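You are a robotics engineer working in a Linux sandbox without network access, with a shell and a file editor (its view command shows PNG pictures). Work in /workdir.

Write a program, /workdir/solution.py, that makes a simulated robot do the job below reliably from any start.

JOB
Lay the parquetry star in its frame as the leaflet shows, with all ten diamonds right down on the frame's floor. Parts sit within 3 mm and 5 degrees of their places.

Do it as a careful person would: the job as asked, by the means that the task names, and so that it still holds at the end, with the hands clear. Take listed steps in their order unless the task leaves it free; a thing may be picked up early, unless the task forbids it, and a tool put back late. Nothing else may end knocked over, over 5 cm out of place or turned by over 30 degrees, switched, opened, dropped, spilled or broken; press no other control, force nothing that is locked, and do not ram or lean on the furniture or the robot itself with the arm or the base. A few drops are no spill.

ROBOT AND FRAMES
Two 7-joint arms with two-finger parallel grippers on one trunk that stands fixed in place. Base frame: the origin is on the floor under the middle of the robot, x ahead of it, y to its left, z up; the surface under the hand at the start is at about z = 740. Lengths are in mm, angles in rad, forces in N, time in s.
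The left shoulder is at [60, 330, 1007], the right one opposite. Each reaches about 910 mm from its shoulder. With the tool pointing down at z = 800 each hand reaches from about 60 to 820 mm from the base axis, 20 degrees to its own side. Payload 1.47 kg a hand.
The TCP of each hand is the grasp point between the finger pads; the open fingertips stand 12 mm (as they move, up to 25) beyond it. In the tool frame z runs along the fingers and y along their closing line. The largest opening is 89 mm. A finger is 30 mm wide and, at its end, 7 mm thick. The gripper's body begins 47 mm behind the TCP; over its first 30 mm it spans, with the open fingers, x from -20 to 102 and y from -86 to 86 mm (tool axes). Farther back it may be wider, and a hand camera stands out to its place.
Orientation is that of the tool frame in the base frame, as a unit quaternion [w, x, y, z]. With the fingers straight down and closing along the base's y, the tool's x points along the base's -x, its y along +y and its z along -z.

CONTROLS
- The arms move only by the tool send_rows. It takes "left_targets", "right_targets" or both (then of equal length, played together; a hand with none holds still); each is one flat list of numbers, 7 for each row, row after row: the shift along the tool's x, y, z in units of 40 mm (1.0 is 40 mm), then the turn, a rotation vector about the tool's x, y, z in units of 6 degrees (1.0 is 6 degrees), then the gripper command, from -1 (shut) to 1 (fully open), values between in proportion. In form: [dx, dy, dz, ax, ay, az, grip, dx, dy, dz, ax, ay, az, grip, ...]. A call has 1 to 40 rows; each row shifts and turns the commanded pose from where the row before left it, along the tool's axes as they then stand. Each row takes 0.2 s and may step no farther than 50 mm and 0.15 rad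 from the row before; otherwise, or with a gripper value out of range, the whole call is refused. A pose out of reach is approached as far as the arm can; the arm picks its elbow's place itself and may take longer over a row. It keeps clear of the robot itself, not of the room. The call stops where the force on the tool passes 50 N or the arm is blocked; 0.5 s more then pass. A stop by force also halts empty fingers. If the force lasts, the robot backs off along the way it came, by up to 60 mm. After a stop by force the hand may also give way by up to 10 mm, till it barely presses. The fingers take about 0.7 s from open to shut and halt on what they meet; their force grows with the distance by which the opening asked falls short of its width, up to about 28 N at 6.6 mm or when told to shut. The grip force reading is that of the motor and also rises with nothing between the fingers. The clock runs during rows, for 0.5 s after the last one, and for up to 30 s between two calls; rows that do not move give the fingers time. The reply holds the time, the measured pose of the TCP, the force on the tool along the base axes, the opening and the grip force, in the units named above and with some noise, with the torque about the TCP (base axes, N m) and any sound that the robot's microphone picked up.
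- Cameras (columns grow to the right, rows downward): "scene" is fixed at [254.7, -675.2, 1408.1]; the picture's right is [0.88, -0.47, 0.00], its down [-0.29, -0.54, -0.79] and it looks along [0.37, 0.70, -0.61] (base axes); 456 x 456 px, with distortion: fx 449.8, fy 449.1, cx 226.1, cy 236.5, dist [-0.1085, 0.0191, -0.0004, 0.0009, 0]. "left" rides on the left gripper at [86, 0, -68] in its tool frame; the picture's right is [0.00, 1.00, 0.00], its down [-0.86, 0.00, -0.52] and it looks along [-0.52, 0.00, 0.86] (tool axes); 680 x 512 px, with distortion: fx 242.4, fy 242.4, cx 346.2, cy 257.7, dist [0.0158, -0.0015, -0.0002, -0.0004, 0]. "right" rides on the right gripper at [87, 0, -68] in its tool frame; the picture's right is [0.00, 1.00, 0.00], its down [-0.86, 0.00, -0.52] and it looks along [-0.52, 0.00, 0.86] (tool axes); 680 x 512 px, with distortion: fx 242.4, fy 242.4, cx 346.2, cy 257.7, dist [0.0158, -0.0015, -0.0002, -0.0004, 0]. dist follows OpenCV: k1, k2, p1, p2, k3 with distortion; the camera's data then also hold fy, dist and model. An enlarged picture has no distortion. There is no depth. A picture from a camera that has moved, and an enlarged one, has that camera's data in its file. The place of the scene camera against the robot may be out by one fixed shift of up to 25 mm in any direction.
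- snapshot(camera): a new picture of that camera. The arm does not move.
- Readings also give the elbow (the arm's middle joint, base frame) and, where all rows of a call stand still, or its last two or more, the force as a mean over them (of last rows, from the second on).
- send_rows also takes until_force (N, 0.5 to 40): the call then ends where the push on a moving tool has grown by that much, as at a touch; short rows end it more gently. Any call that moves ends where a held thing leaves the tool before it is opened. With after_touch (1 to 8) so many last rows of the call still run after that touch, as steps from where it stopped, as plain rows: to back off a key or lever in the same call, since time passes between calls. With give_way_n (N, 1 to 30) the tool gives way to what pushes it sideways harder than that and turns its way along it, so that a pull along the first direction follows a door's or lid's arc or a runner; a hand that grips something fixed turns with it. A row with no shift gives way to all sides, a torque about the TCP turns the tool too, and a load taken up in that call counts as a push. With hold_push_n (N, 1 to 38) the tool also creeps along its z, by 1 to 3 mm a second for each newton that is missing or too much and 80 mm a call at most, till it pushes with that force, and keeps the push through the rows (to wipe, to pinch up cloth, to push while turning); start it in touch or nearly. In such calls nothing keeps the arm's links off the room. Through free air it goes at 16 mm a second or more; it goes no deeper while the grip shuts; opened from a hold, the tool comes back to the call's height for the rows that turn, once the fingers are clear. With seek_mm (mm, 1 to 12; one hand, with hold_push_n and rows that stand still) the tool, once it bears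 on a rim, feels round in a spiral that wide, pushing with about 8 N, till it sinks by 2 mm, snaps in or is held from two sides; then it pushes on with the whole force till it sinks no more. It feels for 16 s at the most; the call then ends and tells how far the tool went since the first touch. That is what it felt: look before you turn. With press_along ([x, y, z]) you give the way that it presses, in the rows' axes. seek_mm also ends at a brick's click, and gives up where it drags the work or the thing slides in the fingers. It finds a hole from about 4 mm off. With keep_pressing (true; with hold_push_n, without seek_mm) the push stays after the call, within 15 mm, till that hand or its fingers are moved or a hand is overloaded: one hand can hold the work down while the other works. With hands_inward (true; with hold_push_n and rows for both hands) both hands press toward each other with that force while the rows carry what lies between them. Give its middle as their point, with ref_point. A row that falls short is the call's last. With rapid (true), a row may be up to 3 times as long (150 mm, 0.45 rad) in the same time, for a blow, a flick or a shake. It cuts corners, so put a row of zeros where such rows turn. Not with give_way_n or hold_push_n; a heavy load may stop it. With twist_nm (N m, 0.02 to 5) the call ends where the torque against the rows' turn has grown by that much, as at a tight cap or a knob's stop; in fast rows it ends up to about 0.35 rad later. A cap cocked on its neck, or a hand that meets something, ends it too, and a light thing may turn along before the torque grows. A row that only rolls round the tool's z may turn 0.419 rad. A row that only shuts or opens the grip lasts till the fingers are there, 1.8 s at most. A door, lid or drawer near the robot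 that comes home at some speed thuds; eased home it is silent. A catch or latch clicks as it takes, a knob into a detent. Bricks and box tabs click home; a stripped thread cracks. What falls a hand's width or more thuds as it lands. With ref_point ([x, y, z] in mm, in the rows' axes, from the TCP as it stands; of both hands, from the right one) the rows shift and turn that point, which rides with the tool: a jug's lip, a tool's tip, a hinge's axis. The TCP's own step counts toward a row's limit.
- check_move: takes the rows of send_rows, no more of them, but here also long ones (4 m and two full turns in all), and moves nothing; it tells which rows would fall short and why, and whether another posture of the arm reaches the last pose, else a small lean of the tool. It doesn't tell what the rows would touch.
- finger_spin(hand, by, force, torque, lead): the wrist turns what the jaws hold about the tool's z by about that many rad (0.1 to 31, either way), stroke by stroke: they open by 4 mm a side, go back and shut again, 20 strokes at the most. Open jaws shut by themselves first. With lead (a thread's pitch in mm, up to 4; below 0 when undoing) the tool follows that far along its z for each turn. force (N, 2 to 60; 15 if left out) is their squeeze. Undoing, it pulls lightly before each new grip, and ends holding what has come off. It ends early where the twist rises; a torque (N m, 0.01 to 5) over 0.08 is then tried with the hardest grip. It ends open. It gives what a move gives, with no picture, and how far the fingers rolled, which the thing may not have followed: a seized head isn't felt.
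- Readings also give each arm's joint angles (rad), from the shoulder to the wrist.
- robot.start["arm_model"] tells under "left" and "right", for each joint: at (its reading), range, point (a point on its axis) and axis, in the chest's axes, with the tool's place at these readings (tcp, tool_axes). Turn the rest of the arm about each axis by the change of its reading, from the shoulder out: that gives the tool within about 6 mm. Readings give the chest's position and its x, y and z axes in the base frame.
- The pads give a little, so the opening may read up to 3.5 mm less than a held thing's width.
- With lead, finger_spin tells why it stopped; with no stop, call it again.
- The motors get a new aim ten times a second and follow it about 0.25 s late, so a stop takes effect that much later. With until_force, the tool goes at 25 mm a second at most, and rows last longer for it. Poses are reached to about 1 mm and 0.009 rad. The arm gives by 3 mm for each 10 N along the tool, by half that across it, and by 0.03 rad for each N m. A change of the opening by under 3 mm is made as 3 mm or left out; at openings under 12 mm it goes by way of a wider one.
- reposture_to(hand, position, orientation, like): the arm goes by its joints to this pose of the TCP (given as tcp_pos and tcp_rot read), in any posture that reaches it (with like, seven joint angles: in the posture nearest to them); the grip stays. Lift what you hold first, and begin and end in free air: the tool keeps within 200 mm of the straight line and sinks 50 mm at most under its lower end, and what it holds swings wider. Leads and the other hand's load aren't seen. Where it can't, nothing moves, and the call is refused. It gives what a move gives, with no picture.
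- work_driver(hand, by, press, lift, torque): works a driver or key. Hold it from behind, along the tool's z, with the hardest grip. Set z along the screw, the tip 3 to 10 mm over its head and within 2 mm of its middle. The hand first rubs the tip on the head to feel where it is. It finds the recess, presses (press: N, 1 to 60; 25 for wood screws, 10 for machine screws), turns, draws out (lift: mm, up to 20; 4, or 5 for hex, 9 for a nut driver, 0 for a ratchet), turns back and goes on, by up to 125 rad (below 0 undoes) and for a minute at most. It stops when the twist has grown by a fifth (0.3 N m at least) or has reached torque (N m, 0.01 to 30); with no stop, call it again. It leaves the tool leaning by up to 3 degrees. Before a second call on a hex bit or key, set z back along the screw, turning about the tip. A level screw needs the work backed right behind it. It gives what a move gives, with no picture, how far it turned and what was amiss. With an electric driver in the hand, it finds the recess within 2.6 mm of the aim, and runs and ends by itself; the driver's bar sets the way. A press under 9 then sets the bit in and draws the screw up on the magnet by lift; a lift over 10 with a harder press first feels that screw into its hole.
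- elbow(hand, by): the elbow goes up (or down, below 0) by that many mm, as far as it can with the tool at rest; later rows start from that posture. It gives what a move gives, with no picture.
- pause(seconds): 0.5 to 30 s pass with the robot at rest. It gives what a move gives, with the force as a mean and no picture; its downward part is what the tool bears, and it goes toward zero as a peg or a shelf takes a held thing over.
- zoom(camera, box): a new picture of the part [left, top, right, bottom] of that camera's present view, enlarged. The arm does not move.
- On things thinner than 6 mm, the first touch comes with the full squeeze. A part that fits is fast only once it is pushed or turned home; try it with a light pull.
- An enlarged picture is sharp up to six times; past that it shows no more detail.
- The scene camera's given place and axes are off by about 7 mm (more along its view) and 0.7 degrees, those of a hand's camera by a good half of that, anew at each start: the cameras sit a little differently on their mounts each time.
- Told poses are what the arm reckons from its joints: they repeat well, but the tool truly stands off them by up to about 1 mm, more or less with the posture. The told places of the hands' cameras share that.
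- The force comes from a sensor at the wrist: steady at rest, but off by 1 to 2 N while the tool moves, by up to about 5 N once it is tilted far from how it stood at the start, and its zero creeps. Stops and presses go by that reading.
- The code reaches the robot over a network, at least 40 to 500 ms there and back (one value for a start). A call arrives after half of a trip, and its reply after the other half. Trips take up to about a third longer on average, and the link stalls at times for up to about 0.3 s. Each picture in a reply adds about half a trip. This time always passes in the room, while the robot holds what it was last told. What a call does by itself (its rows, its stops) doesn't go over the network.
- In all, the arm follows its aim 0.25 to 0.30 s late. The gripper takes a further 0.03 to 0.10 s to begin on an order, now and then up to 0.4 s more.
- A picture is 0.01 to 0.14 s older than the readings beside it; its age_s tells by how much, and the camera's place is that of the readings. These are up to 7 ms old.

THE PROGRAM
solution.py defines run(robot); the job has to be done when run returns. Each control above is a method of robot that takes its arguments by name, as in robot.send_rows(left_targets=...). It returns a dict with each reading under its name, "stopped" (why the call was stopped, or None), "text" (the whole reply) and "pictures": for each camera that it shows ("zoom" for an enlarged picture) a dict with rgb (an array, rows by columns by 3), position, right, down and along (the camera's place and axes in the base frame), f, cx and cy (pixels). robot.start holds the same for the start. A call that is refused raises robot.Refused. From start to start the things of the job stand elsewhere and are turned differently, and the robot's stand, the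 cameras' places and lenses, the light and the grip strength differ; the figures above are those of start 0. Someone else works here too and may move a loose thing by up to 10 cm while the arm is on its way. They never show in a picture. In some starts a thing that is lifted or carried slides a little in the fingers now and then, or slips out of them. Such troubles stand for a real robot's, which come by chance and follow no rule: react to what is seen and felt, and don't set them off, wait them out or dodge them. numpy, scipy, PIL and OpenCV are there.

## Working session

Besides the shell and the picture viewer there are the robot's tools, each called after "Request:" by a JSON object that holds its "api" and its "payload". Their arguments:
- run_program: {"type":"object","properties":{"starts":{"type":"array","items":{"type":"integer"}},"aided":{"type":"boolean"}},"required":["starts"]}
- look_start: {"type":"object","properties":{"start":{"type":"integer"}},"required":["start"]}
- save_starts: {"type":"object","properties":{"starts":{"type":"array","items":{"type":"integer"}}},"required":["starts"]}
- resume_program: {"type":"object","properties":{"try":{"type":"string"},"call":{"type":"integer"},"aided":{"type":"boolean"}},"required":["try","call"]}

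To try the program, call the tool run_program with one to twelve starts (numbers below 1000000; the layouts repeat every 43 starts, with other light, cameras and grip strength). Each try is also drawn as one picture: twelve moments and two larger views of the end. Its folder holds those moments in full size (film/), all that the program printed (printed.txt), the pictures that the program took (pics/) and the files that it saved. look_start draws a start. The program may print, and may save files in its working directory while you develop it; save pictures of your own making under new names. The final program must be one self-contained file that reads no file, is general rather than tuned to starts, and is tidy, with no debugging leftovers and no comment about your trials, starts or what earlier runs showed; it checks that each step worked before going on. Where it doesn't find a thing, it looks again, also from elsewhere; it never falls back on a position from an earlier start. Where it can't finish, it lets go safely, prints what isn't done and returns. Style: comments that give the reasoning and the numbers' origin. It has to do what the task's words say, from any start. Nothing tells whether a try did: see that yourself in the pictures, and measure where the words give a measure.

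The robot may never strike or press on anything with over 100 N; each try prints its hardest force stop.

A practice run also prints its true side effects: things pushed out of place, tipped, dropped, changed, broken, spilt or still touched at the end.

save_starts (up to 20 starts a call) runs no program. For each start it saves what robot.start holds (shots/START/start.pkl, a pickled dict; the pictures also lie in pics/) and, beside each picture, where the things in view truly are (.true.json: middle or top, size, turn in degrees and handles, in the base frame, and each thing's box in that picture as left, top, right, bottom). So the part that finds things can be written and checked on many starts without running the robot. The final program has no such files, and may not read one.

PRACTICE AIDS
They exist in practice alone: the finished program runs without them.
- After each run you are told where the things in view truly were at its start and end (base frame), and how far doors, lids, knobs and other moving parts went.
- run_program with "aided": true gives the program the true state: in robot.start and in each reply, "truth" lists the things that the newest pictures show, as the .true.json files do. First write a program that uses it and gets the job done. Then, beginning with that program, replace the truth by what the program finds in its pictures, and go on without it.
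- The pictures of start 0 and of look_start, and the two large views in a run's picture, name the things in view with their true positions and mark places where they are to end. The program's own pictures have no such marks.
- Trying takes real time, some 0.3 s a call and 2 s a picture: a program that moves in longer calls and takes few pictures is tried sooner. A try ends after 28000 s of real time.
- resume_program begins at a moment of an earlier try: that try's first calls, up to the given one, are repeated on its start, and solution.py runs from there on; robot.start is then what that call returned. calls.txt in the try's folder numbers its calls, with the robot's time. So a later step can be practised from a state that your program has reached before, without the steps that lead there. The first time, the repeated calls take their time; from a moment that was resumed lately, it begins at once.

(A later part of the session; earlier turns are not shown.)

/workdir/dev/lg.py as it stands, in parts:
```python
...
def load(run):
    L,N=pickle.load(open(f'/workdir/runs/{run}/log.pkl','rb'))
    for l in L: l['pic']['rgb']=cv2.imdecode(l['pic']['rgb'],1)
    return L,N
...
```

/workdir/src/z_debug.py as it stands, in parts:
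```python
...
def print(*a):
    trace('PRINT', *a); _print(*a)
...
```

View /workdir/m.png

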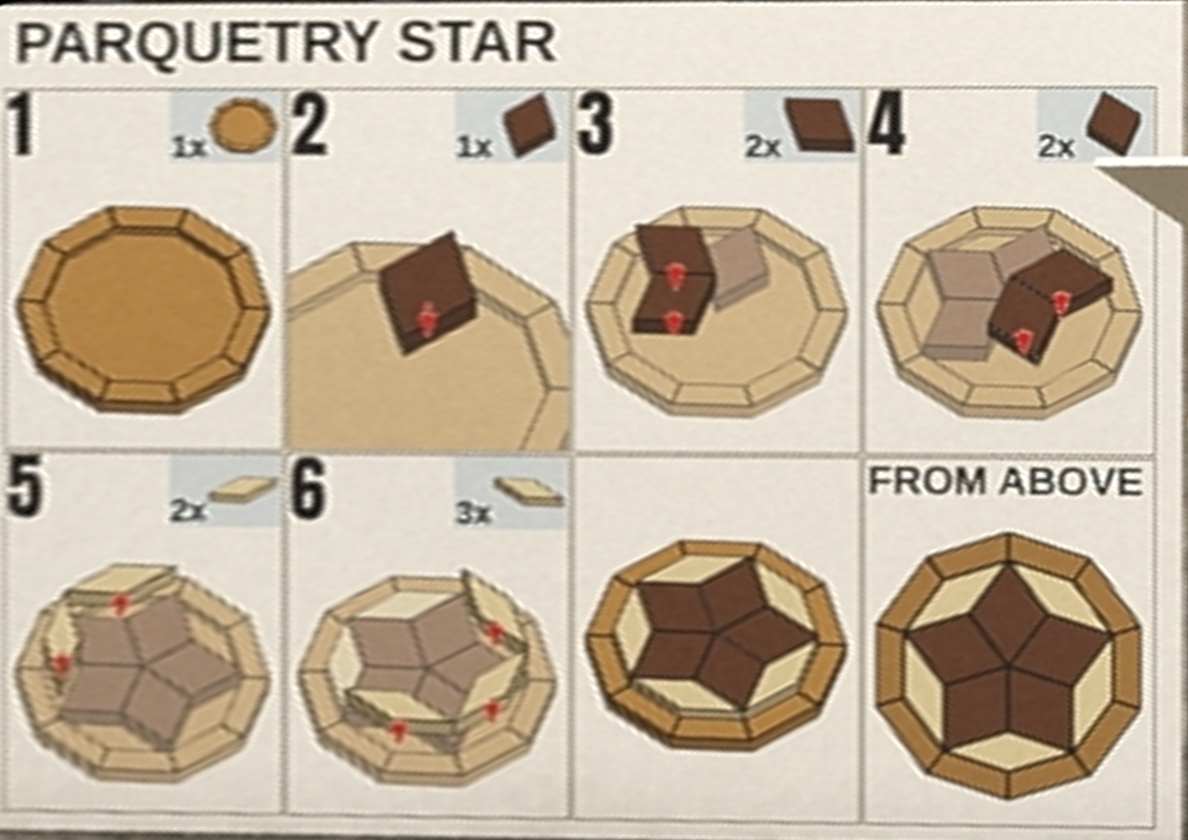

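View /workdir/m2.png

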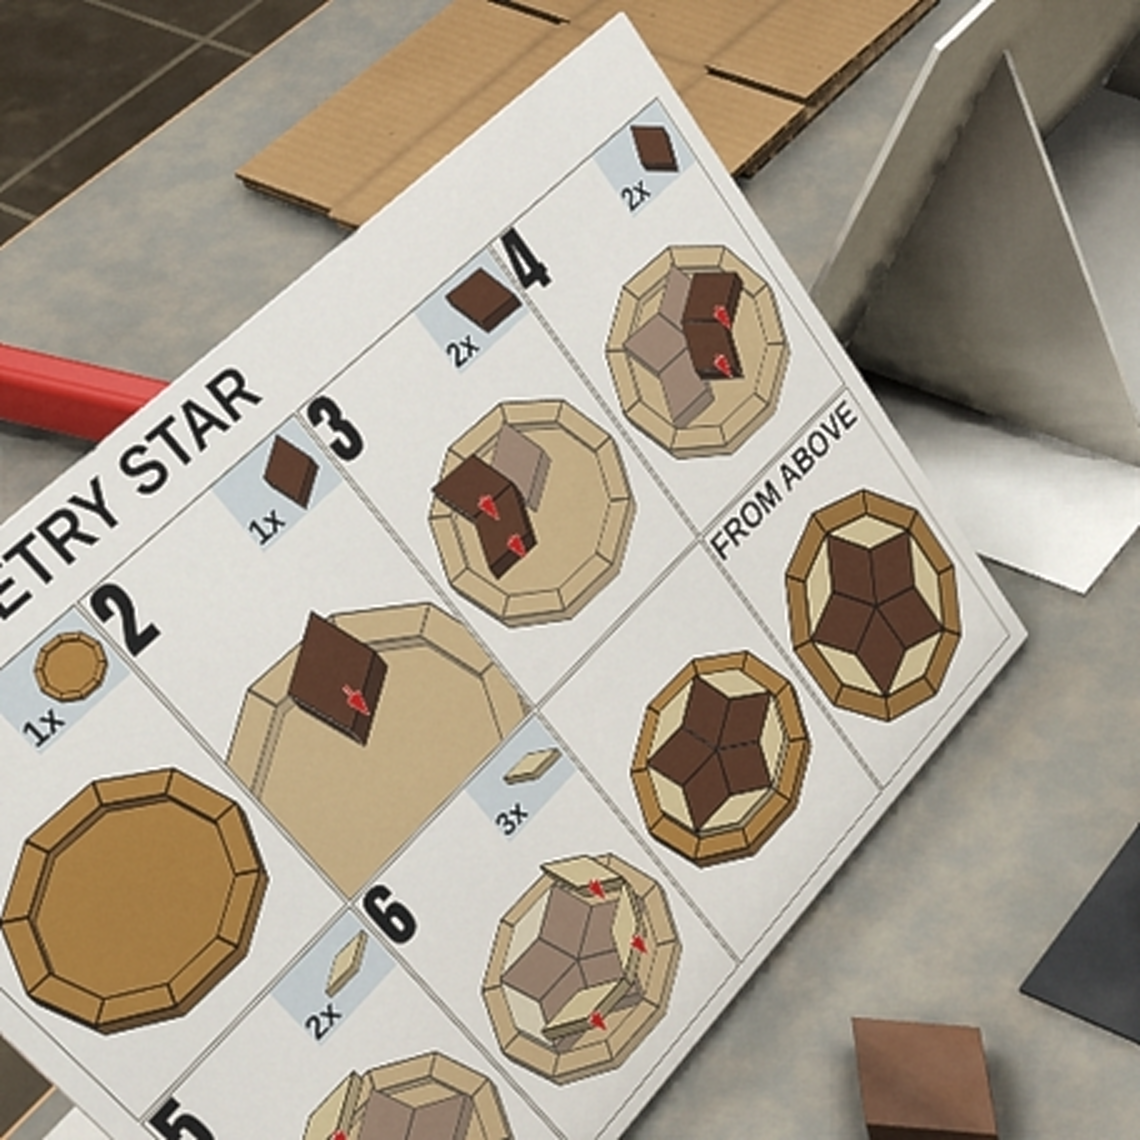

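```bash
cd /workdir && ls shots | wc -l && ls shots/1 shots/1/pics 2>/dev/null; python - <<'EOF'
import json,glob
for f in sorted(glob.glob('shots/1/pics/*.true.json'))[:1]+sorted(glob.glob('shots/0/pics/*scene*.true.json')):
    d=json.load(open(f)); print(f)
    print(json.dumps(d)[:3500])
EOF
ls pics | head; ls start0/pics
```

```text
46
shots/1:
pics
start.pkl

shots/1/pics:
000_left.json
000_left.png
000_left.true.json
000_right.json
000_right.png
000_right.true.json
000_scene.json
000_scene.png
000_scene.true.json
shots/1/pics/000_left.true.json
{"time_s": 0.0, "things": [{"name": "broad diamond", "centre": [501.0, 167.0, 750.0], "size": [58.0, 80.0, 20.0], "yaw": -71.0, "tilt": 0, "foot_top_z": [740.0, 760.0], "box": [184, 86, 233, 157]}, {"name": "broad diamond", "centre": [541.0, 307.0, 750.0], "size": [58.0, 80.0, 20.0], "yaw": -77.0, "tilt": 0, "foot_top_z": [740.0, 760.0], "box": [301, 125, 343, 188]}, {"name": "broad diamond", "centre": [618.0, 218.0, 750.0], "size": [58.0, 80.0, 20.0], "yaw": -85.0, "tilt": 0, "foot_top_z": [740.0, 760.0], "box": [245, 184, 286, 238]}, {"name": "broad diamond", "centre": [725.0, 177.0, 750.0], "size": [58.0, 80.0, 20.0], "yaw": -99.0, "tilt": 0, "foot_top_z": [740.0, 760.0], "box": [234, 248, 271, 291]}, {"name": "broad diamond", "centre": [679.0, 325.0, 750.0], "size": [58.0, 80.0, 20.0], "yaw": -86.0, "tilt": 0, "foot_top_z": [740.0, 760.0], "box": [318, 223, 354, 270]}, {"name": "slim diamond", "centre": [485.0, -160.0, 750.0], "size": [30.0, 93.0, 20.0], "yaw": -91.0, "tilt": 0, "foot_top_z": [740.0, 760.0]}, {"name": "slim diamond", "centre": [402.0, -285.0, 750.0], "size": [30.0, 93.0, 20.0], "yaw": -172.0, "tilt": 0, "foot_top_z": [740.0, 760.0]}, {"name": "slim diamond", "centre": [562.0, -265.0, 750.0], "size": [30.0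, 93.0, 20.0], "yaw": -49.0, "tilt": 0, "foot_top_z": [740.0, 760.0]}, {"name": "slim diamond", "centre": [677.0, -182.0, 750.0], "size": [30.0, 93.0, 20.0], "yaw": -96.0, "tilt": 0, "foot_top_z": [740.0, 760.0], "box": [0, 215, 43, 272]}, {"name": "slim diamond", "centre": [701.0, -250.0, 750.0], "size": [30.0, 93.0, 20.0], "yaw": -79.0, "tilt": 0, "foot_top_z": [740.0, 760.0], "box": [0, 251, 20, 283]}, {"name": "brass finial", "centre": [488.0, 540.0, 895.0], "size": [26.0, 26.0, 40.0], "yaw": -180.0, "tilt": 0, "foot_top_z": [875.0, 915.0], "box": [579, 90, 662, 136]}, {"name": "top rail", "centre": [600.0, 540.0, 868.0], "size": [270.0, 30.0, 14.0], "yaw": 180.0, "tilt": 0, "foot_top_z": [861.0, 875.0], "box": [484, 77, 632, 330]}, {"name": "brass finial", "centre": [712.0, 540.0, 895.0], "size": [26.0, 26.0, 40.0], "yaw": -180.0, "tilt": 0, "foot_top_z": [875.0, 915.0], "box": [492, 310, 527, 346]}, {"name": "spindle", "centre": [578.0, 540.0, 816.0], "size": [16.0, 16.0, 106.0], "yaw": 180.0, "tilt": 0, "foot_top_z": [763.0, 868.0], "box": [486, 185, 527, 215]}, {"name": "spindle", "centre": [534.0, 540.0, 816.0], "size": [16.0, 16.0, 106.0], "yaw": -180.0, "tilt": 0, "foot_top_z": [763.0, 868.0], "box": [497, 148, 544, 173]}, {"name": "spindle", "centre": [622.0, 540.0, 816.0], "size": [16.0, 16.0, 106.0], "yaw": 180.0, "tilt": 0, "foot_top_z": [763.0, 868.0], "box": [477, 215, 513, 249]}]}
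shots/0/pics/000_scene.true.json
{"time_s": 0.0, "things": [{"name": "broad diamond", "centre": [572.0, 134.0, 750.0], "size": [58.0, 80.0, 20.0], "yaw": -81.0, "tilt": 0, "foot_top_z": [740.0, 760.0], "box": [166, 210, 195, 229]}, {"name": "broad diamond", "centre": [592.0, 276.0, 750.0], "size": [58.0, 80.0, 20.0], "yaw": -98.0, "tilt": 0, "foot_top_z": [740.0, 760.0], "box": [151, 183, 163, 197]}, {"name": "broad diamond", "centre": [674.0, 171.0, 750.0], "size": [58.0, 80.0, 20.0], "yaw": -87.0, "tilt": 0, "foot_top_z": [740.0, 760.0], "box": [198, 192, 225, 209]}, {"name": "broad diamond", "centre": [770.0, 130.0, 750.0], "size": [58.0, 80.0, 20.0], "yaw": -99.0, "tilt": 0, "foot_top_z": [740.0, 760.0], "box": [238, 190, 267, 207]}, {"name": "broad diamond", "centre": [732.0, 287.0, 750.0], "size": [58.0, 80.0, 20.0], "yaw": -86.0, "tilt": 0, "foot_top_z": [740.0, 760.0], "box": [200, 167, 224, 182]}, {"name": "slim diamond", "centre": [489.0, -195.0, 750.0], "size": [30.0, 93.0, 20.0], "yaw": -101.0, "tilt": 0, "foot_top_z": [740.0, 760.0], "box": [185, 316, 236, 335]}, {"name": "slim diamond", "centre": [549.0, -254.0, 750.0], "size": [30.0, 93.0, 20.0], "yaw": -88.0, "tilt": 0, "foot_top_z": [740.0, 760.0], "box": [233, 322, 277, 349]}, {"name": "slim diamond", "centre": [602.0, -327.0, 750.0], "size": [30.0, 93.0, 20.0], "yaw": -67.0, "tilt": 0, "foot_top_z": [740.0, 760.0], "box": [288, 334, 318, 374]}, {"name": "slim diamond", "centre": [707.0, -243.0, 750.0], "size": [30.0, 93.0, 20.0], "yaw": -83.0, "tilt": 0, "foot_top_z": [740.0, 760.0], "box": [305, 288, 340, 315]}, {"name": "slim diamond", "centre": [750.0, -364.0, 750.0], "size": [30.0, 93.0, 20.0], "yaw": -75.0, "tilt": 0, "foot_top_z": [740.0, 760.0], "box": [368, 319, 397, 353]}, {"name": "brass finial",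 "centre": [538.0, 490.0, 895.0], "size": [26.0, 26.0, 40.0], "yaw": -180.0, "tilt": 0, "foot_top_z": [875.0, 915.0], "box": [114, 106, 120, 121]}, {"name": "ten-sided frame", "centre": [635.0, -50.0, 752.0], "size": [196.0, 206.0, 18.0], "yaw": -90.0, "tilt": 0, "foot_top_z": [743.0, 761.0], "box": [194, 223, 289, 290]}, {"name": "spindle", "centre": [584.0, 490.0, 816.0], "size": [16.0, 16.0, 106.0], "yaw": -180.0, "tilt": 0, "foot_top_z": [763.0, 868.0], "box": [131, 136, 136, 150]}, {"name": "top rail", "centre": [650.0, 490.0, 868.0], "size": [270.0, 30.0, 14.0], "yaw": 180.0, "tilt": 0, "foot_top_z": [861.0, 875.0], "box": [108, 105, 199, 128]}, {"name": "drawer front", "centre": [585.0, -465.0, 808.0], "size": [31.0, 56.0, 119.0], "yaw": 0.0, "tilt": 0, "foot_top_z": [748.0, 867.0], "box": [338, 358, 386, 433]}, {"name": "spindle", "centre": [628.0, 490.0, 816.0], "size": [16.0, 16.0, 106.0], "yaw": 180.0, "tilt": 0, "foot_top_z": [763.0, 868.0]}]}
000_left.json
000_left.png
000_right.json
000_right.png
000_scene.json
000_scene.png
```

View /workdir/start0/pics/000_left.png

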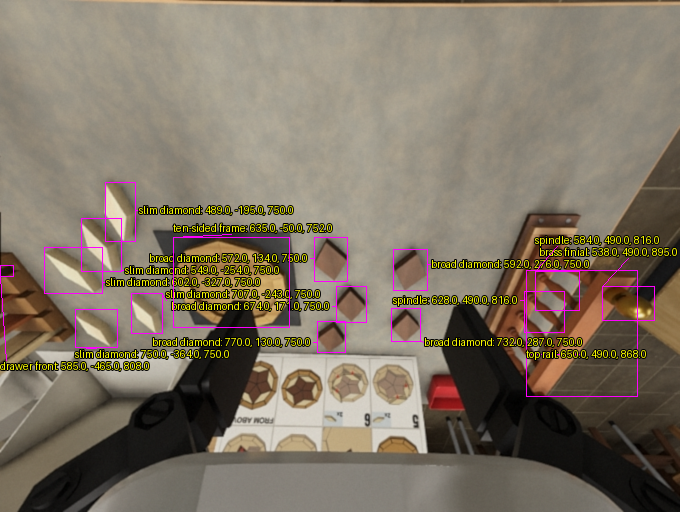

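```bash
cd /workdir && cat > dev/t27.py <<'EOF'
import cv2, numpy as np, json, pickle, glob
ims=[]
for s in range(43):
    st=pickle.load(open(f'shots/{s}/start.pkl','rb'))
    F=None
    for c in ('scene','left','right'):
        for t in json.load(open(f'shots/{s}/pics/000_{c}.true.json'))['things']:
            if 'frame' in t['name']: F=t['centre']
    o=np.array([F[0]+190,F[1],740.]); up=np.array([0.63,0,0.777]); right=np.array([0,-1.,0])
    u,v=np.meshgrid(np.linspace(-120,120,220),np.linspace(160,-10,156)); P=o+(u[...,None]-30)*right+v[...,None]*up
    row=[]
    for c in ('left','right'):
        p=st['pictures'][c]
        d=P-np.array(p['position']); z=d@np.array(p['along'])
        x=p['cx']+p['f']*(d@np.array(p['right']))/z; y=p['cy']+p['f']*(d@np.array(p['down']))/z
        im=cv2.remap(np.ascontiguousarray(p['rgb'][...,::-1]),x.astype('f'),y.astype('f'),cv2.INTER_CUBIC)
        row.append(im)
    im=max(row,key=lambda a:(a.mean(2)>70).mean())
    cv2.putText(im,str(s),(2,14),0,0.5,(255,0,255),1)
    ims.append(im)
while len(ims)%7: ims.append(np.zeros_like(ims[0]))
cv2.imwrite('m.png',np.vstack([np.hstack(ims[i:i+7]) for i in range(0,len(ims),7)]))
EOF
python dev/t27.py
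```

```text
Traceback (most recent call last):
  File "/workdir/dev/t27.py", line 9, in <module>
    o=np.array([F[0]+190,F[1],740.]); up=np.array([0.63,0,0.777]); right=np.array([0,-1.,0])
                ~^^^
TypeError: 'NoneType' object is not subscriptable
```

View /workdir/m.png

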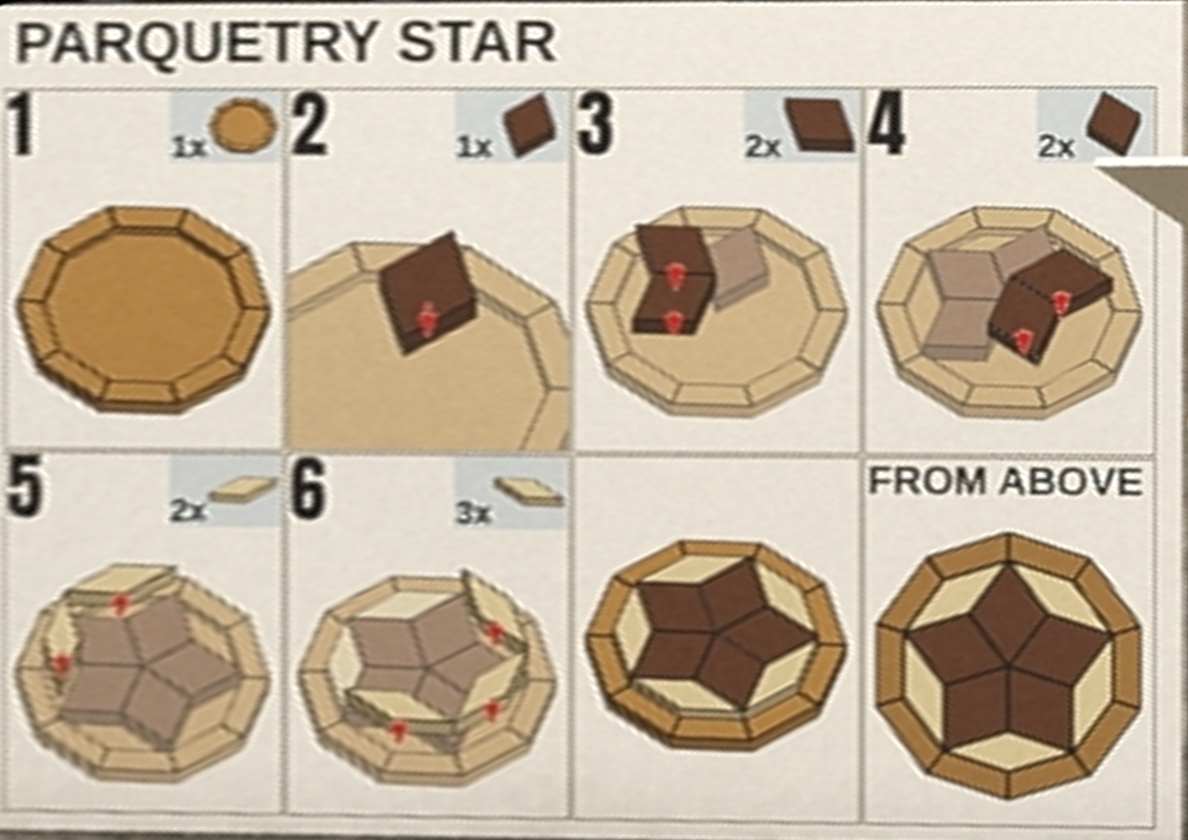

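```bash
cd /workdir && sed -i 's/^    o=np.array(\[F\[0\]+190/    if F is None: print("no frame",s); F=[610,0]\n    o=np.array([F[0]+190/' dev/t27.py && python dev/t27.py
```

```text
no frame 1
no frame 3
no frame 4
no frame 26
no frame 33
no frame 40
no frame 42
```

View /workdir/m.png

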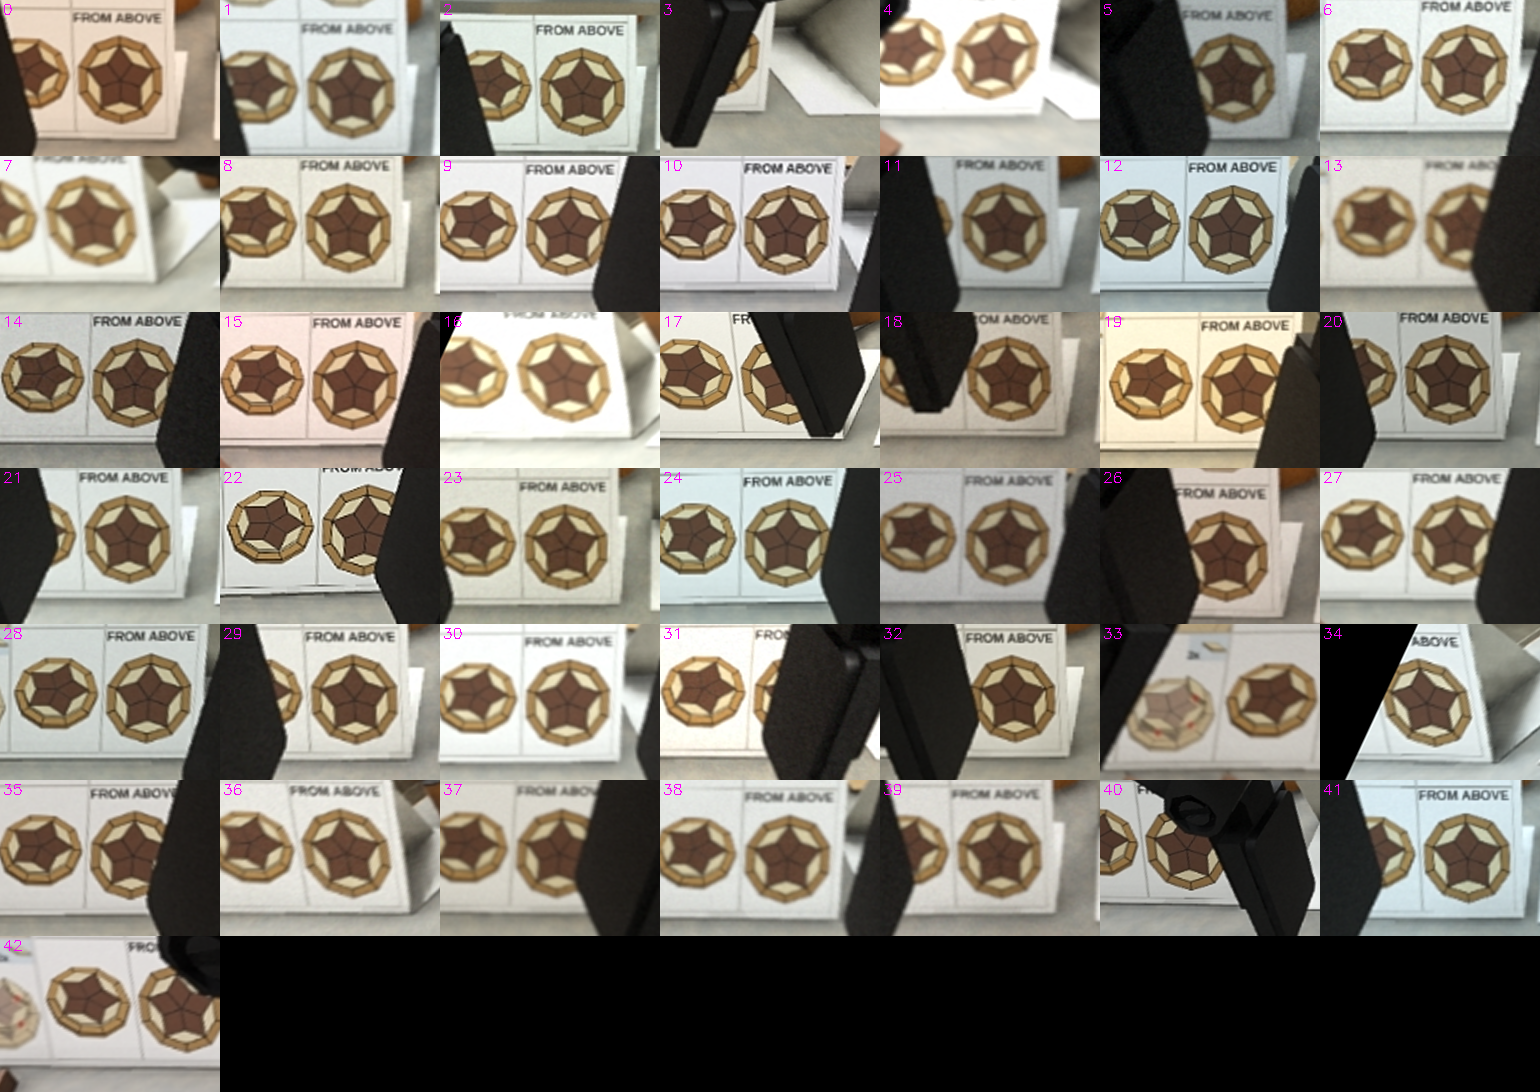

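```bash
cd /workdir && cat src/b_view.py src/c_find.py
```

```text
# ---------------------------------------------------------------------------------------------------- pictures

class View:
    """One picture with its camera.  blocks lists what stands in the way, as (prism, pose, margin)."""

    def __init__(self, picture, offset, mount, blocks):
        self.rgb = picture['rgb'].astype(np.float32)
        axes = Rotation.from_matrix(np.c_[picture['right'], picture['down'], picture['along']]).as_matrix()
        self.told = pose(np.array(picture['position']) - offset, axes)
        self.T = nudge(self.told, mount)
        self.f = np.array([picture['f'], picture.get('fy', picture['f'])])
        self.c = np.array([picture['cx'], picture['cy']])
        self.dist = picture.get('dist', np.zeros(5))
        self.blocks = blocks

    @property
    def eye(self):
        return self.T[:3, 3]

    def project(self, points, T=None):
        T = self.T if T is None else T
        p = (np.asarray(points, float) - T[:3, 3]) @ T[:3, :3]
        depth = np.maximum(p[..., 2], 1e-3)
        x, y = p[..., 0] / depth, p[..., 1] / depth
        k1, k2, p1, p2 = self.dist[:4]
        if k1:
            r = np.minimum(x * x + y * y, 4)
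            x, y = (x * (1 + k1 * r + k2 * r * r) + 2 * p1 * x * y + p2 * (r + 2 * x * x),
                    y * (1 + k1 * r + k2 * r * r) + 2 * p2 * x * y + p1 * (r + 2 * y * y))
        return np.stack([x, y], -1) * self.f + self.c

    def shows(self, points, others=()):
        """Which points are inside the picture with nothing known before them."""
        u = self.project(points)
        ok = ((u > 4) & (u < np.array(self.rgb.shape[1::-1]) - 5)).all(1)
        for prism, T, margin in list(self.blocks) + list(others):
            back = inv(T)
            ok &= ~prism.hides(apply(back, self.eye), apply(back, points), margin)
        return ok

    def sample(self, image, u):
        u = u.astype(np.float32)
        return cv2.remap(image, u[..., 0], u[..., 1], cv2.INTER_LINEAR, borderMode=cv2.BORDER_REPLICATE)

    def tones(self, frame=None):
        """Redness, yellowness and brightness of each pixel, as logarithms against the bare table, which takes out
        colour cast and exposure.  Off the mat, the table is most of what lies within 250 mm of the camera."""
        grid = Grid(self.eye, (250, 250), 4.0)
        colours, shown = grid.plan(self, self.rgb, TABLE)
        if frame is not None:
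            shown &= np.abs(apply(inv(frame), grid.points(RIM))[..., :2]).max(2) > MAT_HALF
        table = np.median(colours[shown] if shown.any() else self.rgb.reshape(-1, 3), 0)
        r, g, b = np.moveaxis(np.log((cv2.GaussianBlur(self.rgb, (0, 0), 1.0) + 2) / (table + 2)), 2, 0)
        # A washed-out pixel is brighter than it reads.
        return np.dstack([r - g, g - b, np.maximum(g, np.where(self.rgb[..., 1] > 247, 0.2, g))]).astype(np.float32)

    def slopes(self):
        """For each pixel: how strong an edge it lies on, and the direction of that edge's normal."""
        root = np.sqrt(self.rgb + 4)
        gx, gy = (ndimage.gaussian_filter(root, (1, 1, 0), order=order) for order in ((0, 1, 0), (1, 0, 0)))
        c, s = (cv2.GaussianBlur(m.mean(2), (0, 0), 1.0) for m in (gx * gx - gy * gy, 2 * gx * gy))
        return np.sqrt(np.hypot(c, s)), np.arctan2(s, c) / 2

    def find_edges(self, points, directions, reach):
        """Searches up to reach mm across each expected edge point.  Gives the pixels found, the edges' normals
        in the picture, their strengths and the pixels to a mm."""
        u = self.project(points)
        along = self.project(points + 0.5 * directions) - u
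        along /= norm(along, axis=1)[:, None] + 1e-9
        across = np.c_[-along[:, 1], along[:, 0]]
        scale = self.f[0] / np.maximum((points - self.eye) @ self.T[:3, 2], 1)
        window = np.maximum(reach * scale, 1.6)[:, None]
        half = int(2 * window.max()) + 9
        steps = np.arange(-half, half + 1) * 0.5
        profile = np.mean([self.sample(self.rgb, (u + k * along)[:, None] + steps[:, None] * across[:, None])
                           for k in range(-3, 4)], 0) + 4
        # The lens blurs light, not grey values: only with the gamma of 2.2 undone is the steepest point the edge.
        slope = ndimage.gaussian_filter1d(profile ** 2.2, 1.6, axis=1, order=1) / 2.2
        grey = slope.mean(2, keepdims=True)
        steep = np.sqrt(grey[..., 0] ** 2 + 3 * ((slope - grey) ** 2).sum(2))
        strength = steep * ndimage.gaussian_filter1d(profile.mean(2), 8, axis=1) ** -1.7
        peak = (steep >= np.roll(steep, 1, 1)) & (steep > np.roll(steep, -1, 1)) & (np.abs(steps) <= window)
        score = strength * peak * np.exp(-(steps / window) ** 2)
        best, rows = np.clip(score.argmax(1), 1, len(steps) - 2), np.arange(len(u))
        a, b, c = (steep[rows, best + k] for k in (-1, 0, 1))
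        shift = steps[best] + 0.25 * np.clip((a - c) / np.minimum(a - 2 * b + c, -1e-9), -1, 1)
        return u + shift[:, None] * across, across, np.where(score[rows, best] > 0, strength[rows, best], 0), scale


def edge_points(edges):
    """Points every 2 mm along edges, clear of their ends: places, directions, slacks, and (side, edge number)."""
    rows = []
    for number, (a, b, slack, side) in enumerate(edges):
        length = norm(b - a)
        t = np.linspace(1.5, length - 1.5, max(2, int(length / 2) - 1))[:, None]
        rows.append(np.c_[a + t * (b - a) / length, np.tile(np.r_[(b - a) / length, slack, side, number], (len(t), 1))])
    return np.split(np.concatenate(rows), [3, 6, 9], axis=1)


Fit = namedtuple('Fit', 'x share sides weight')
FAINT = 0.08    # edges weaker than this are no stronger than a picture's grain


def fit_edges(views, model, edges_of, spread, reaches, others=(), guess=0.0):
    """Fits the numbers x for which model(x), a (camera pose, body pose) for each view, lays a body's edges on
    those in the pictures.  spread is how far each number is expected from 0; the search begins at guess and narrows
    through reaches.  Gives x, the share of the outline that was found in place, how many sides were in view, and a
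    weight that goes to 1 when every edge is strong and in place.  In the share, a side counts by the better of its
    edges, as its face may be as bright as the top or as dark as its shadow."""
    prior = np.diag(np.asarray(spread, float) ** -2.0)
    x = np.zeros(len(prior)) + guess
    for reach in reaches:
        seen = []
        for number, (view, (camera, T)) in enumerate(zip(views, model(x))):
            view.T = camera
            rows = edge_points(edges_of(apply(inv(T), view.eye)))
            shown = view.shows(apply(T, rows[0]), others)
            if shown.sum() < 10:
                return Fit(x, 0.0, 0, 0.0)
            points, directions, slacks, labels = (r[shown] for r in rows)
            u, across, strength, scale = view.find_edges(apply(T, points), directions @ T[:3, :3].T,
                                                         reach + norm(slacks, axis=1))
            slack = view.project(apply(T, points + slacks)) - view.project(apply(T, points))
            seen.append((points, u, across / scale[:, None], strength, np.abs((slack * across).sum(1)) / scale, scale,
                         np.c_[np.full(len(u), number), labels]))

        def misses(x):
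            return np.concatenate([((view.project(apply(T, s[0]), camera) - s[1]) * s[2]).sum(1)
                                   for view, (camera, T), s in zip(views, model(x), seen)])

        strength, slack, scale, labels = (np.concatenate([s[k] for s in seen]) for k in (3, 4, 5, 6))
        miss, start = misses(x), x
        J = np.stack([(misses(x + 1e-3 * d) - miss) / 1e-3 for d in np.eye(len(x))], 1)
        # Neighbouring points share their errors, so about 20 of them count as one measurement.
        trust = np.clip(strength / 0.3, 0, 1) * (strength > FAINT) / (20 * (0.05 ** 2 + slack ** 2 + (0.1 * reach) ** 2))
        for width in (0.7, 0.7, 0.4, 0.4, 0.4, 0.4):
            w = trust / (1 + ((miss + J @ (x - start)) / (width * reach + 2 * slack)) ** 2) ** 2
            x = np.linalg.solve(J.T @ (J * w[:, None]) + prior, J.T @ (w * (J @ start - miss)))
    # Washed-out highlights spread by up to a pixel.
    in_place = (strength > FAINT) & (np.abs(misses(x)) < 0.25 + slack + 1.0 / scale)
    sides = {}
    for label in np.unique(labels, axis=0):
        on_edge = in_place[(labels == label).all(1)]
        if label[1] >= 0 and len(on_edge) >= 6:
            sides[tuple(label[:2])] = max(sides.get(tuple(label[:2]), 0), on_edge.mean())
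    return Fit(x, np.mean(list(sides.values()) or 0), len(sides), np.mean(in_place * np.minimum(strength / 0.4, 1)))


def fit_pose(views, T, edges_of, spread, reaches, others=()):
    """fit_edges for the pose of one body near T, with the spreads in the base's axes; gives the pose in place of x."""
    def moved(x):
        return pose(T[:3, 3] + x[:3], turn(x[3:]) @ T[:3, :3])

    cameras = [view.T for view in views]
    fit = fit_edges(views, lambda x: [(camera, moved(x)) for camera in cameras], edges_of, spread, reaches, others)
    return fit._replace(x=moved(fit.x))


class Grid:
    """Square cells over a part of the table; rows go with x and columns with y."""

    def __init__(self, middle, half, cell):
        self.origin, self.cell = np.asarray(middle[:2], float) - half, cell
        self.shape = tuple((2 * np.asarray(half) / cell).astype(int) + 1)
        self.xy = np.moveaxis(np.indices(self.shape), 0, 2) * cell + self.origin

    def points(self, z):
        return np.dstack([self.xy, np.full(self.shape, z)])

    def index(self, points):
        cells = np.rint((np.asarray(points)[..., :2] - self.origin) / self.cell).astype(int)
        return np.clip(cells[..., 0], 0, self.shape[0] - 1), np.clip(cells[..., 1], 0, self.shape[1] - 1)

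    def plan(self, view, image, z):
        """The image as a plan of the level z, and which of its cells the view shows."""
        points = self.points(z)
        return view.sample(image, view.project(points)), view.shows(points.reshape(-1, 3)).reshape(self.shape)



# ------------------------------------------------------------------------------------------- finding the things

def spot_frame(view):
    """The frame's pose in a wide view, or None: a disc of yellow wood of its size with none just around it."""
    grid = Grid(view.eye + [150, 0, 0], (350, 500), 3.0)
    tones, shown = grid.plan(view, view.tones(), RIM)
    wood = ((tones[..., 0] > 0.03) & (tones[..., 1] > 0.12) & shown).astype(np.float32)
    radius = norm(np.indices((81, 81)) - 40, axis=0) * grid.cell

    def share(area):
        area = area.astype(np.float32)
        return cv2.filter2D(wood, -1, area) / np.maximum(cv2.filter2D(shown.astype(np.float32), -1, area), area.sum() / 2)

    score = share((radius > FRAME_IN) & (radius < FRAME_OUT)) - share((radius > FRAME_OUT + 8) & (radius < FRAME_OUT + 20))
    x, y = grid.xy[np.unravel_index(score.argmax(), grid.shape)]
    fits = [fit_pose([view], flat(x, y, RIM, yaw), frame_edges, [10, 10, 8, 0.4, 0.4, 10], (8, 4, 2, 1))
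            for yaw in (-12, 0, 12)]
    best = max(fits, key=lambda fit: fit.share)
    if score.max() < 0.4 or best.share < 0.5:
        return None
    return flat(*best.x[:2, 3], RIM, wrap(bearing(best.x[:, 0]), 36))


def fit_mount(views, frame):
    """Fits nine numbers to close views of the empty frame: the camera's shift and turn on its mount, and the frame's
    shift and turn against its first sighting."""
    def model(x):
        return [(nudge(view.told, x[:6]), nudge(frame, [x[6], x[7], 0, 0, 0, x[8]])) for view in views]

    # These errors together may pass the rim's width, and its two edges be mistaken for each other.  So the frame is
    # first looked for in each view alone, from several starting points.
    sightings = []
    for view in views:
        fits = []
        for shift in sorted(product(range(-36, 37, 12), repeat=2), key=norm):
            fits.append(fit_pose([view], nudge(frame, [*shift, 0, 0, 0, 0]), frame_edges, [15, 15, 10, 0.7, 0.7, 2],
                                 (10, 5, 2.5, 1)))
            if fits[-1].share > 0.9:
                break
        sightings.append(view.project(apply(max(fits, key=lambda fit: fit.share).x, FRAME.corners)))
    # The task's errors of a hand camera, and what they make of a sighting from 400 mm.
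    spread = np.array([4, 4, 7, 0.4, 0.4, 0.4, 15, 15, 2])

    def misses(x):
        pixels = [view.project(apply(T, FRAME.corners), camera) for view, (camera, T) in zip(views, model(x))]
        return np.r_[np.subtract(pixels, sightings).ravel() / 5, x / spread]

    guess = least_squares(misses, np.zeros(9)).x
    fit = fit_edges(views, model, frame_edges, spread, (4, 2, 1, 0.5, 0.4), guess=guess)
    return fit.share, fit.x[:6], model(fit.x)[0][1]


def has_colour(kind, tones):
    """Loose bounds on a kind's colour, wide enough for its top in a hand's shadow: the broad diamonds are
    red-brown and less yellow than the frame, the slim ones are pale and a little yellow."""
    red, yellow, bright = np.moveaxis(tones, -1, 0)
    if kind is BROAD:
        return (red > 0.08) & (yellow < red + 0.04) & (bright < 0.15)
    return (red < 0.11) & (yellow < 0.3) & (bright + 3 * np.maximum(yellow, 0) > 0.13)


def disc(radius):
    return (norm(np.indices((2 * int(radius) + 1,) * 2) - int(radius), axis=0) <= radius + 0.3).astype(np.uint8)


class Relief:
    """A map of the heights of all that is known to be on the table."""

    def __init__(self, frame, pieces):
        self.grid = Grid(frame[:2, 3], (450, 650), 2.0)
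        self.height = np.full(self.grid.shape, TABLE, np.float32)
        cells = self.around(frame, 1.5 * MAT_HALF)
        local = apply(inv(frame), self.grid.points(RIM - 1)[cells])
        self.height[cells] = np.select([HOLLOW.outside_by(local) < 0, FRAME.outside_by(local) < 0,
                                        np.abs(local[..., :2]).max(2) < MAT_HALF], [FLOOR, RIM, MAT], TABLE)
        for kind, T in pieces:
            cells = self.around(T, kind.long + THICK)
            # Along each cell's plumb line, the faces that look up bound the piece from above, the others from below.
            normals = kind.normals @ T[:3, :3].T
            rise = np.where(np.abs(normals[:, 2]) < 1e-6, 1e-6, normals[:, 2])
            z = (kind.levels - (self.grid.xy[cells] - T[:2, 3]) @ normals[:, :2].T) / rise + T[2, 3]
            top, bottom = z[..., rise > 0].min(2), z[..., rise < 0].max(2)
            self.height[cells] = np.maximum(self.height[cells], np.where(top > bottom, top, 0))

    def around(self, T, radius):
        (i0, j0), (i1, j1) = self.grid.index(T[:2, 3] - radius), self.grid.index(T[:2, 3] + radius)
        return np.s_[i0:i1 + 1, j0:j1 + 1]

    def under(self, points):
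        return self.height[self.grid.index(points)]

    def rest(self, kind, spots, R):
        """For a diamond turned by R and let down over each of the spots (x, y): the height of its middle, and whether
        it would stay so, being borne on all sides of its middle.  Only uneven ground leaves that in some doubt."""
        core = kind.core @ R.T
        ground = self.under(spots[:, None] + core[:, :2])
        heights = ground - core[:, 2] + CORE
        borne = heights > (heights.max(1) - np.clip(np.ptp(ground, axis=1), 0.5, CORE))[:, None]
        beyond = core[:, :2] @ heading(np.arange(0, 360, 45)) > -CORE
        return heights.max(1), (borne.astype(np.float32) @ beyond.astype(np.float32)).all(1)

    def bears(self, kind, T, doubt):
        """Whether a diamond at T neither floats nor is sunk in another thing by more than doubt."""
        skin, core = (points[:, 2] - self.under(points) for points in (apply(T, kind.skin), apply(T, kind.core)))
        return np.abs(skin).min() < doubt and core.min() > CORE - doubt


def bare_table(view, tones, grid):
    """The cells seen to be bare: the largest patch of the table's own hue that no sharp edge crosses.
    Shadows are darker but soft, so they count as table."""
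    plan, shown = grid.plan(view, tones, TABLE)
    edges, _ = grid.plan(view, view.slopes()[0], TABLE)
    plain = shown & (np.abs(plan[..., 0]) < 0.08) & (np.abs(plan[..., 1]) < 0.1) & (edges < 0.1)
    labels, count = ndimage.label(cv2.morphologyEx(plain.astype(np.uint8), cv2.MORPH_OPEN, disc(2)))
    if not count:
        return plain & False
    return labels == 1 + np.bincount(labels.ravel())[1:].argmax()


# A diamond's twelve edges: their two corners and their two faces, numbered as in Prism.
EDGE_ENDS = np.array([(i + a, (i + b) % 4 + c) for a, b, c in ((0, 1, 0), (4, 1, 4), (0, 0, 4)) for i in range(4)])
EDGE_FACES = np.array([(i, other) for i in range(4) for other in (4, 5, (i - 1) % 4)]).reshape(4, 3, 2)
EDGE_FACES = EDGE_FACES.transpose(1, 0, 2).reshape(12, 2)

# The turns that are tried: about the upright, and for a fallen diamond also about its short and long diagonals.
LYING = [turn([0, 0, yaw]) for yaw in np.arange(0, 180, 7.5)]
FALLEN = [R @ turn([0, pitch, 0]) @ turn([roll, 0, 0])
          for R, pitch, roll in product(LYING, range(-36, 37, 9), np.arange(-90, 90, 11.25))]


class Clues:
    """What one view tells about a diamond in a given pose: whether its edges and its colour are there."""

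    def __init__(self, view, frame):
        self.view, self.tones = view, view.tones(frame)
        strength, direction = view.slopes()
        strength = np.clip((strength - 0.04) / 0.12, 0, 1)
        # One map for each 15 degrees of direction, widened by the 2 to 3 mm that a guessed pose may be off.
        scale = view.f[0] / (view.eye[2] - TABLE)
        self.maps = np.array([cv2.GaussianBlur(cv2.dilate(
            (strength * np.maximum(np.cos(2 * (direction - np.radians(15 * k))), 0) ** 4).astype(np.float32),
            disc(1.2 * scale)), (0, 0), 1.2 * scale) for k in range(12)])

    def pixels(self, u):
        size = self.maps.shape[1:]
        return np.clip(u[..., 1].astype(int), 0, size[0] - 1), np.clip(u[..., 0].astype(int), 0, size[1] - 1)

    def support(self, kind, places, R):
        """For a diamond turned by R at each of the places: the share of its edges' length that lies on edges."""
        corners = self.view.project(places[:, None] + kind.corners @ R.T)
        front = (self.view.eye - places) @ R @ kind.normals.T > kind.levels
        a, b = corners[:, EDGE_ENDS[:, 0]], corners[:, EDGE_ENDS[:, 1]]
        weight = norm(b - a, axis=2) * front[:, EDGE_FACES].any(2)
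        k = np.rint(np.degrees(np.arctan2((b - a)[..., 0], (a - b)[..., 1])) / 15).astype(int) % 12
        found = sum(self.maps[(k, *self.pixels(a + t * (b - a) + 0.5))] for t in (0.15, 0.5, 0.85)) / 3
        sides = np.ma.array(found, mask=weight == 0)[:, :8].reshape(-1, 2, 4).max(1)
        return (sides.mean(1).data + sides.min(1).data + (found * weight).sum(1) / weight.sum(1)) / 3

    def promising(self, kind, points):
        """Which points show amid the kind's colour."""
        colour = cv2.blur(has_colour(kind, self.tones).astype(np.float32), (5, 5)) > 0.7
        return self.view.shows(points) & colour[self.pixels(self.view.project(points))]

    def coloured(self, kind, T, others):
        """The share of its upper part that has the kind's colour."""
        points = kind.upper_part(T)
        points = points[self.view.shows(points, others)]
        return has_colour(kind, self.tones[self.pixels(self.view.project(points))]).mean() if len(points) > 5 else 0.0


def upside_down(view, kind, T):
    """Whether the diamond at T, seen edge-on and much enlarged, has its flat faces the other way round.  Its foot is
    chamfered more widely than its top, which shows best at the two ends of the tip next to the camera."""
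    strength, direction = view.slopes()
    x, y, _ = np.sign(apply(inv(T), view.eye))
    tip = np.array([x * kind.long, 0, 0])
    along = (np.array([0, y * kind.short, 0]) - tip) / SIDE
    shifts = np.indices((81, 81)).reshape(2, -1).T[:, None] - 40      # 40 px are about 2.5 mm

    def match(z, size):
        end, face = tip + z * (THICK / 2 - size) * UP, tip * (1 - 2 * size / kind.width) + z * THICK / 2 * UP
        score = 0
        for line in ((end, end - 4 * z * UP), (end, face), (end, end + 6 * along), (face, face + 4 * along)):
            a, b = view.project(apply(T, line))
            across = np.maximum(np.cos(2 * (direction - np.arctan2(a[0] - b[0], b[1] - a[1]))), 0) ** 2
            score += view.sample((np.tanh(strength / 0.2) * across).astype(np.float32), np.linspace(a, b, 20) + shifts).mean(1)
        return score.max()

    trace('faces', match(1, FOOT_CHAMFER), match(-1, TOP_CHAMFER), match(1, TOP_CHAMFER), match(-1, FOOT_CHAMFER))
    return match(1, FOOT_CHAMFER) + match(-1, TOP_CHAMFER) > match(1, TOP_CHAMFER) + match(-1, FOOT_CHAMFER)


class Search:
    """Finds diamonds in one or two views: guesses the poses in which one could rest where its colour shows, keeps
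    those whose edges lie near edges of the pictures, and fits these exactly."""

    def __init__(self, views, frame):
        self.views, self.frame = views, frame
        self.clues = [Clues(view, frame) for view in views]

    def support(self, kind, places, R):
        return np.mean([clues.support(kind, places, R) for clues in self.clues], 0)

    def coloured(self, kind, T, others):
        return max(clues.coloured(kind, T, others) for clues in self.clues)

    def confirm(self, kind, T, known, lean=0.3, reaches=(4, 2, 1, 0.5)):
        """Fits a diamond near T, whose tilt may be out by lean.  Gives the merit of the fit, which is 1 at best and 0
        where there is no such diamond, and the piece."""
        others = occluders(self.frame, known)
        fit = fit_pose(self.views, T, kind.edges, [5, 5, 1 + lean, lean, lean, 6], reaches, others)
        support = self.support(kind, fit.x[None, :3, 3], fit.x[:3, :3])[0]
        colour = self.coloured(kind, fit.x, others)
        # Two views give its height to about 1 mm, a single far one to about 5 mm.
        borne = Relief(self.frame, known).bears(kind, fit.x, 2.5 if len(self.views) > 1 else 8.0)
        trace('confirm', kind.name, fit.x[:3, 3], tilt_of(fit.x), fit.share, fit.sides, support, colour, borne)
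        # Among other diamonds there are more edges to be mistaken, so one that does not lie low has to show better.
        merit, low = (fit.share + support) / 2, fit.x[2, 3] < TOPS - 5 and tilt_of(fit.x) < 2
        real = merit > (0.75 if low else 0.85) and fit.share > 0.8 and fit.sides >= 2 + low and colour > 0.6 and borne
        return merit * real, Piece(kind, fit.x)

    def is_twin(self, T, piece):
        """Whether a diamond at T would show just where the piece does.  From afar, their edges could not be told apart."""
        ways = [T[:3, 3] - view.eye for view in self.views]
        return all(norm(np.cross(way, (piece.T - T)[:3, 3])) < 8 * norm(way) for way in ways)

    def find(self, kind, known, seeds, turns):
        """The diamonds of a kind with their middles over the seeds (x, y), besides the known ones; best first."""
        relief = Relief(self.frame, known)
        seeds = seeds[np.any([clues.promising(kind, np.c_[seeds, relief.under(seeds) + THICK]) for clues in self.clues], 0)]
        guesses = []
        for R in turns if len(seeds) else []:
            heights, steady = relief.rest(kind, seeds, R)
            places = np.c_[seeds, heights][steady]
            score = self.support(kind, places, R) if len(places) else np.zeros(0)
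            guesses += [(score[i], pose(places[i], R)) for i in np.argsort(-score)[:40] if score[i] > 0.45]
        # A few guesses are fitted at each spot, until one is beyond doubt; the best fit there stands.
        found, tried, patience = [], [], 2 if turns is LYING else 6
        for score, T in sorted(guesses, key=lambda guess: -guess[0]):
            rival = max((merit for merit, p in found if norm(T[:3, 3] - p.T[:3, 3]) < 20), default=0)
            if rival > 0.93 or sum(norm(T[:3, 3] - place) < 12 for place in tried) >= patience:
                continue
            elsewhere = [(merit, p) for merit, p in found if norm(T[:3, 3] - p.T[:3, 3]) >= 20]
            others = known + [p for _, p in elsewhere]
            merit, piece = self.confirm(kind, T, others, 0.3 + 0.4 * kind.slope(T))
            if merit > rival and not any(p.kind is kind and self.is_twin(piece.T, p) for p in others):
                found = elsewhere + [(merit, piece)]
            tried.append(T[:3, 3])
            if len(tried) > 2 * len(found) + 6 * patience:
                break
        return [piece for merit, piece in sorted(found, key=lambda f: -f[0])]
```

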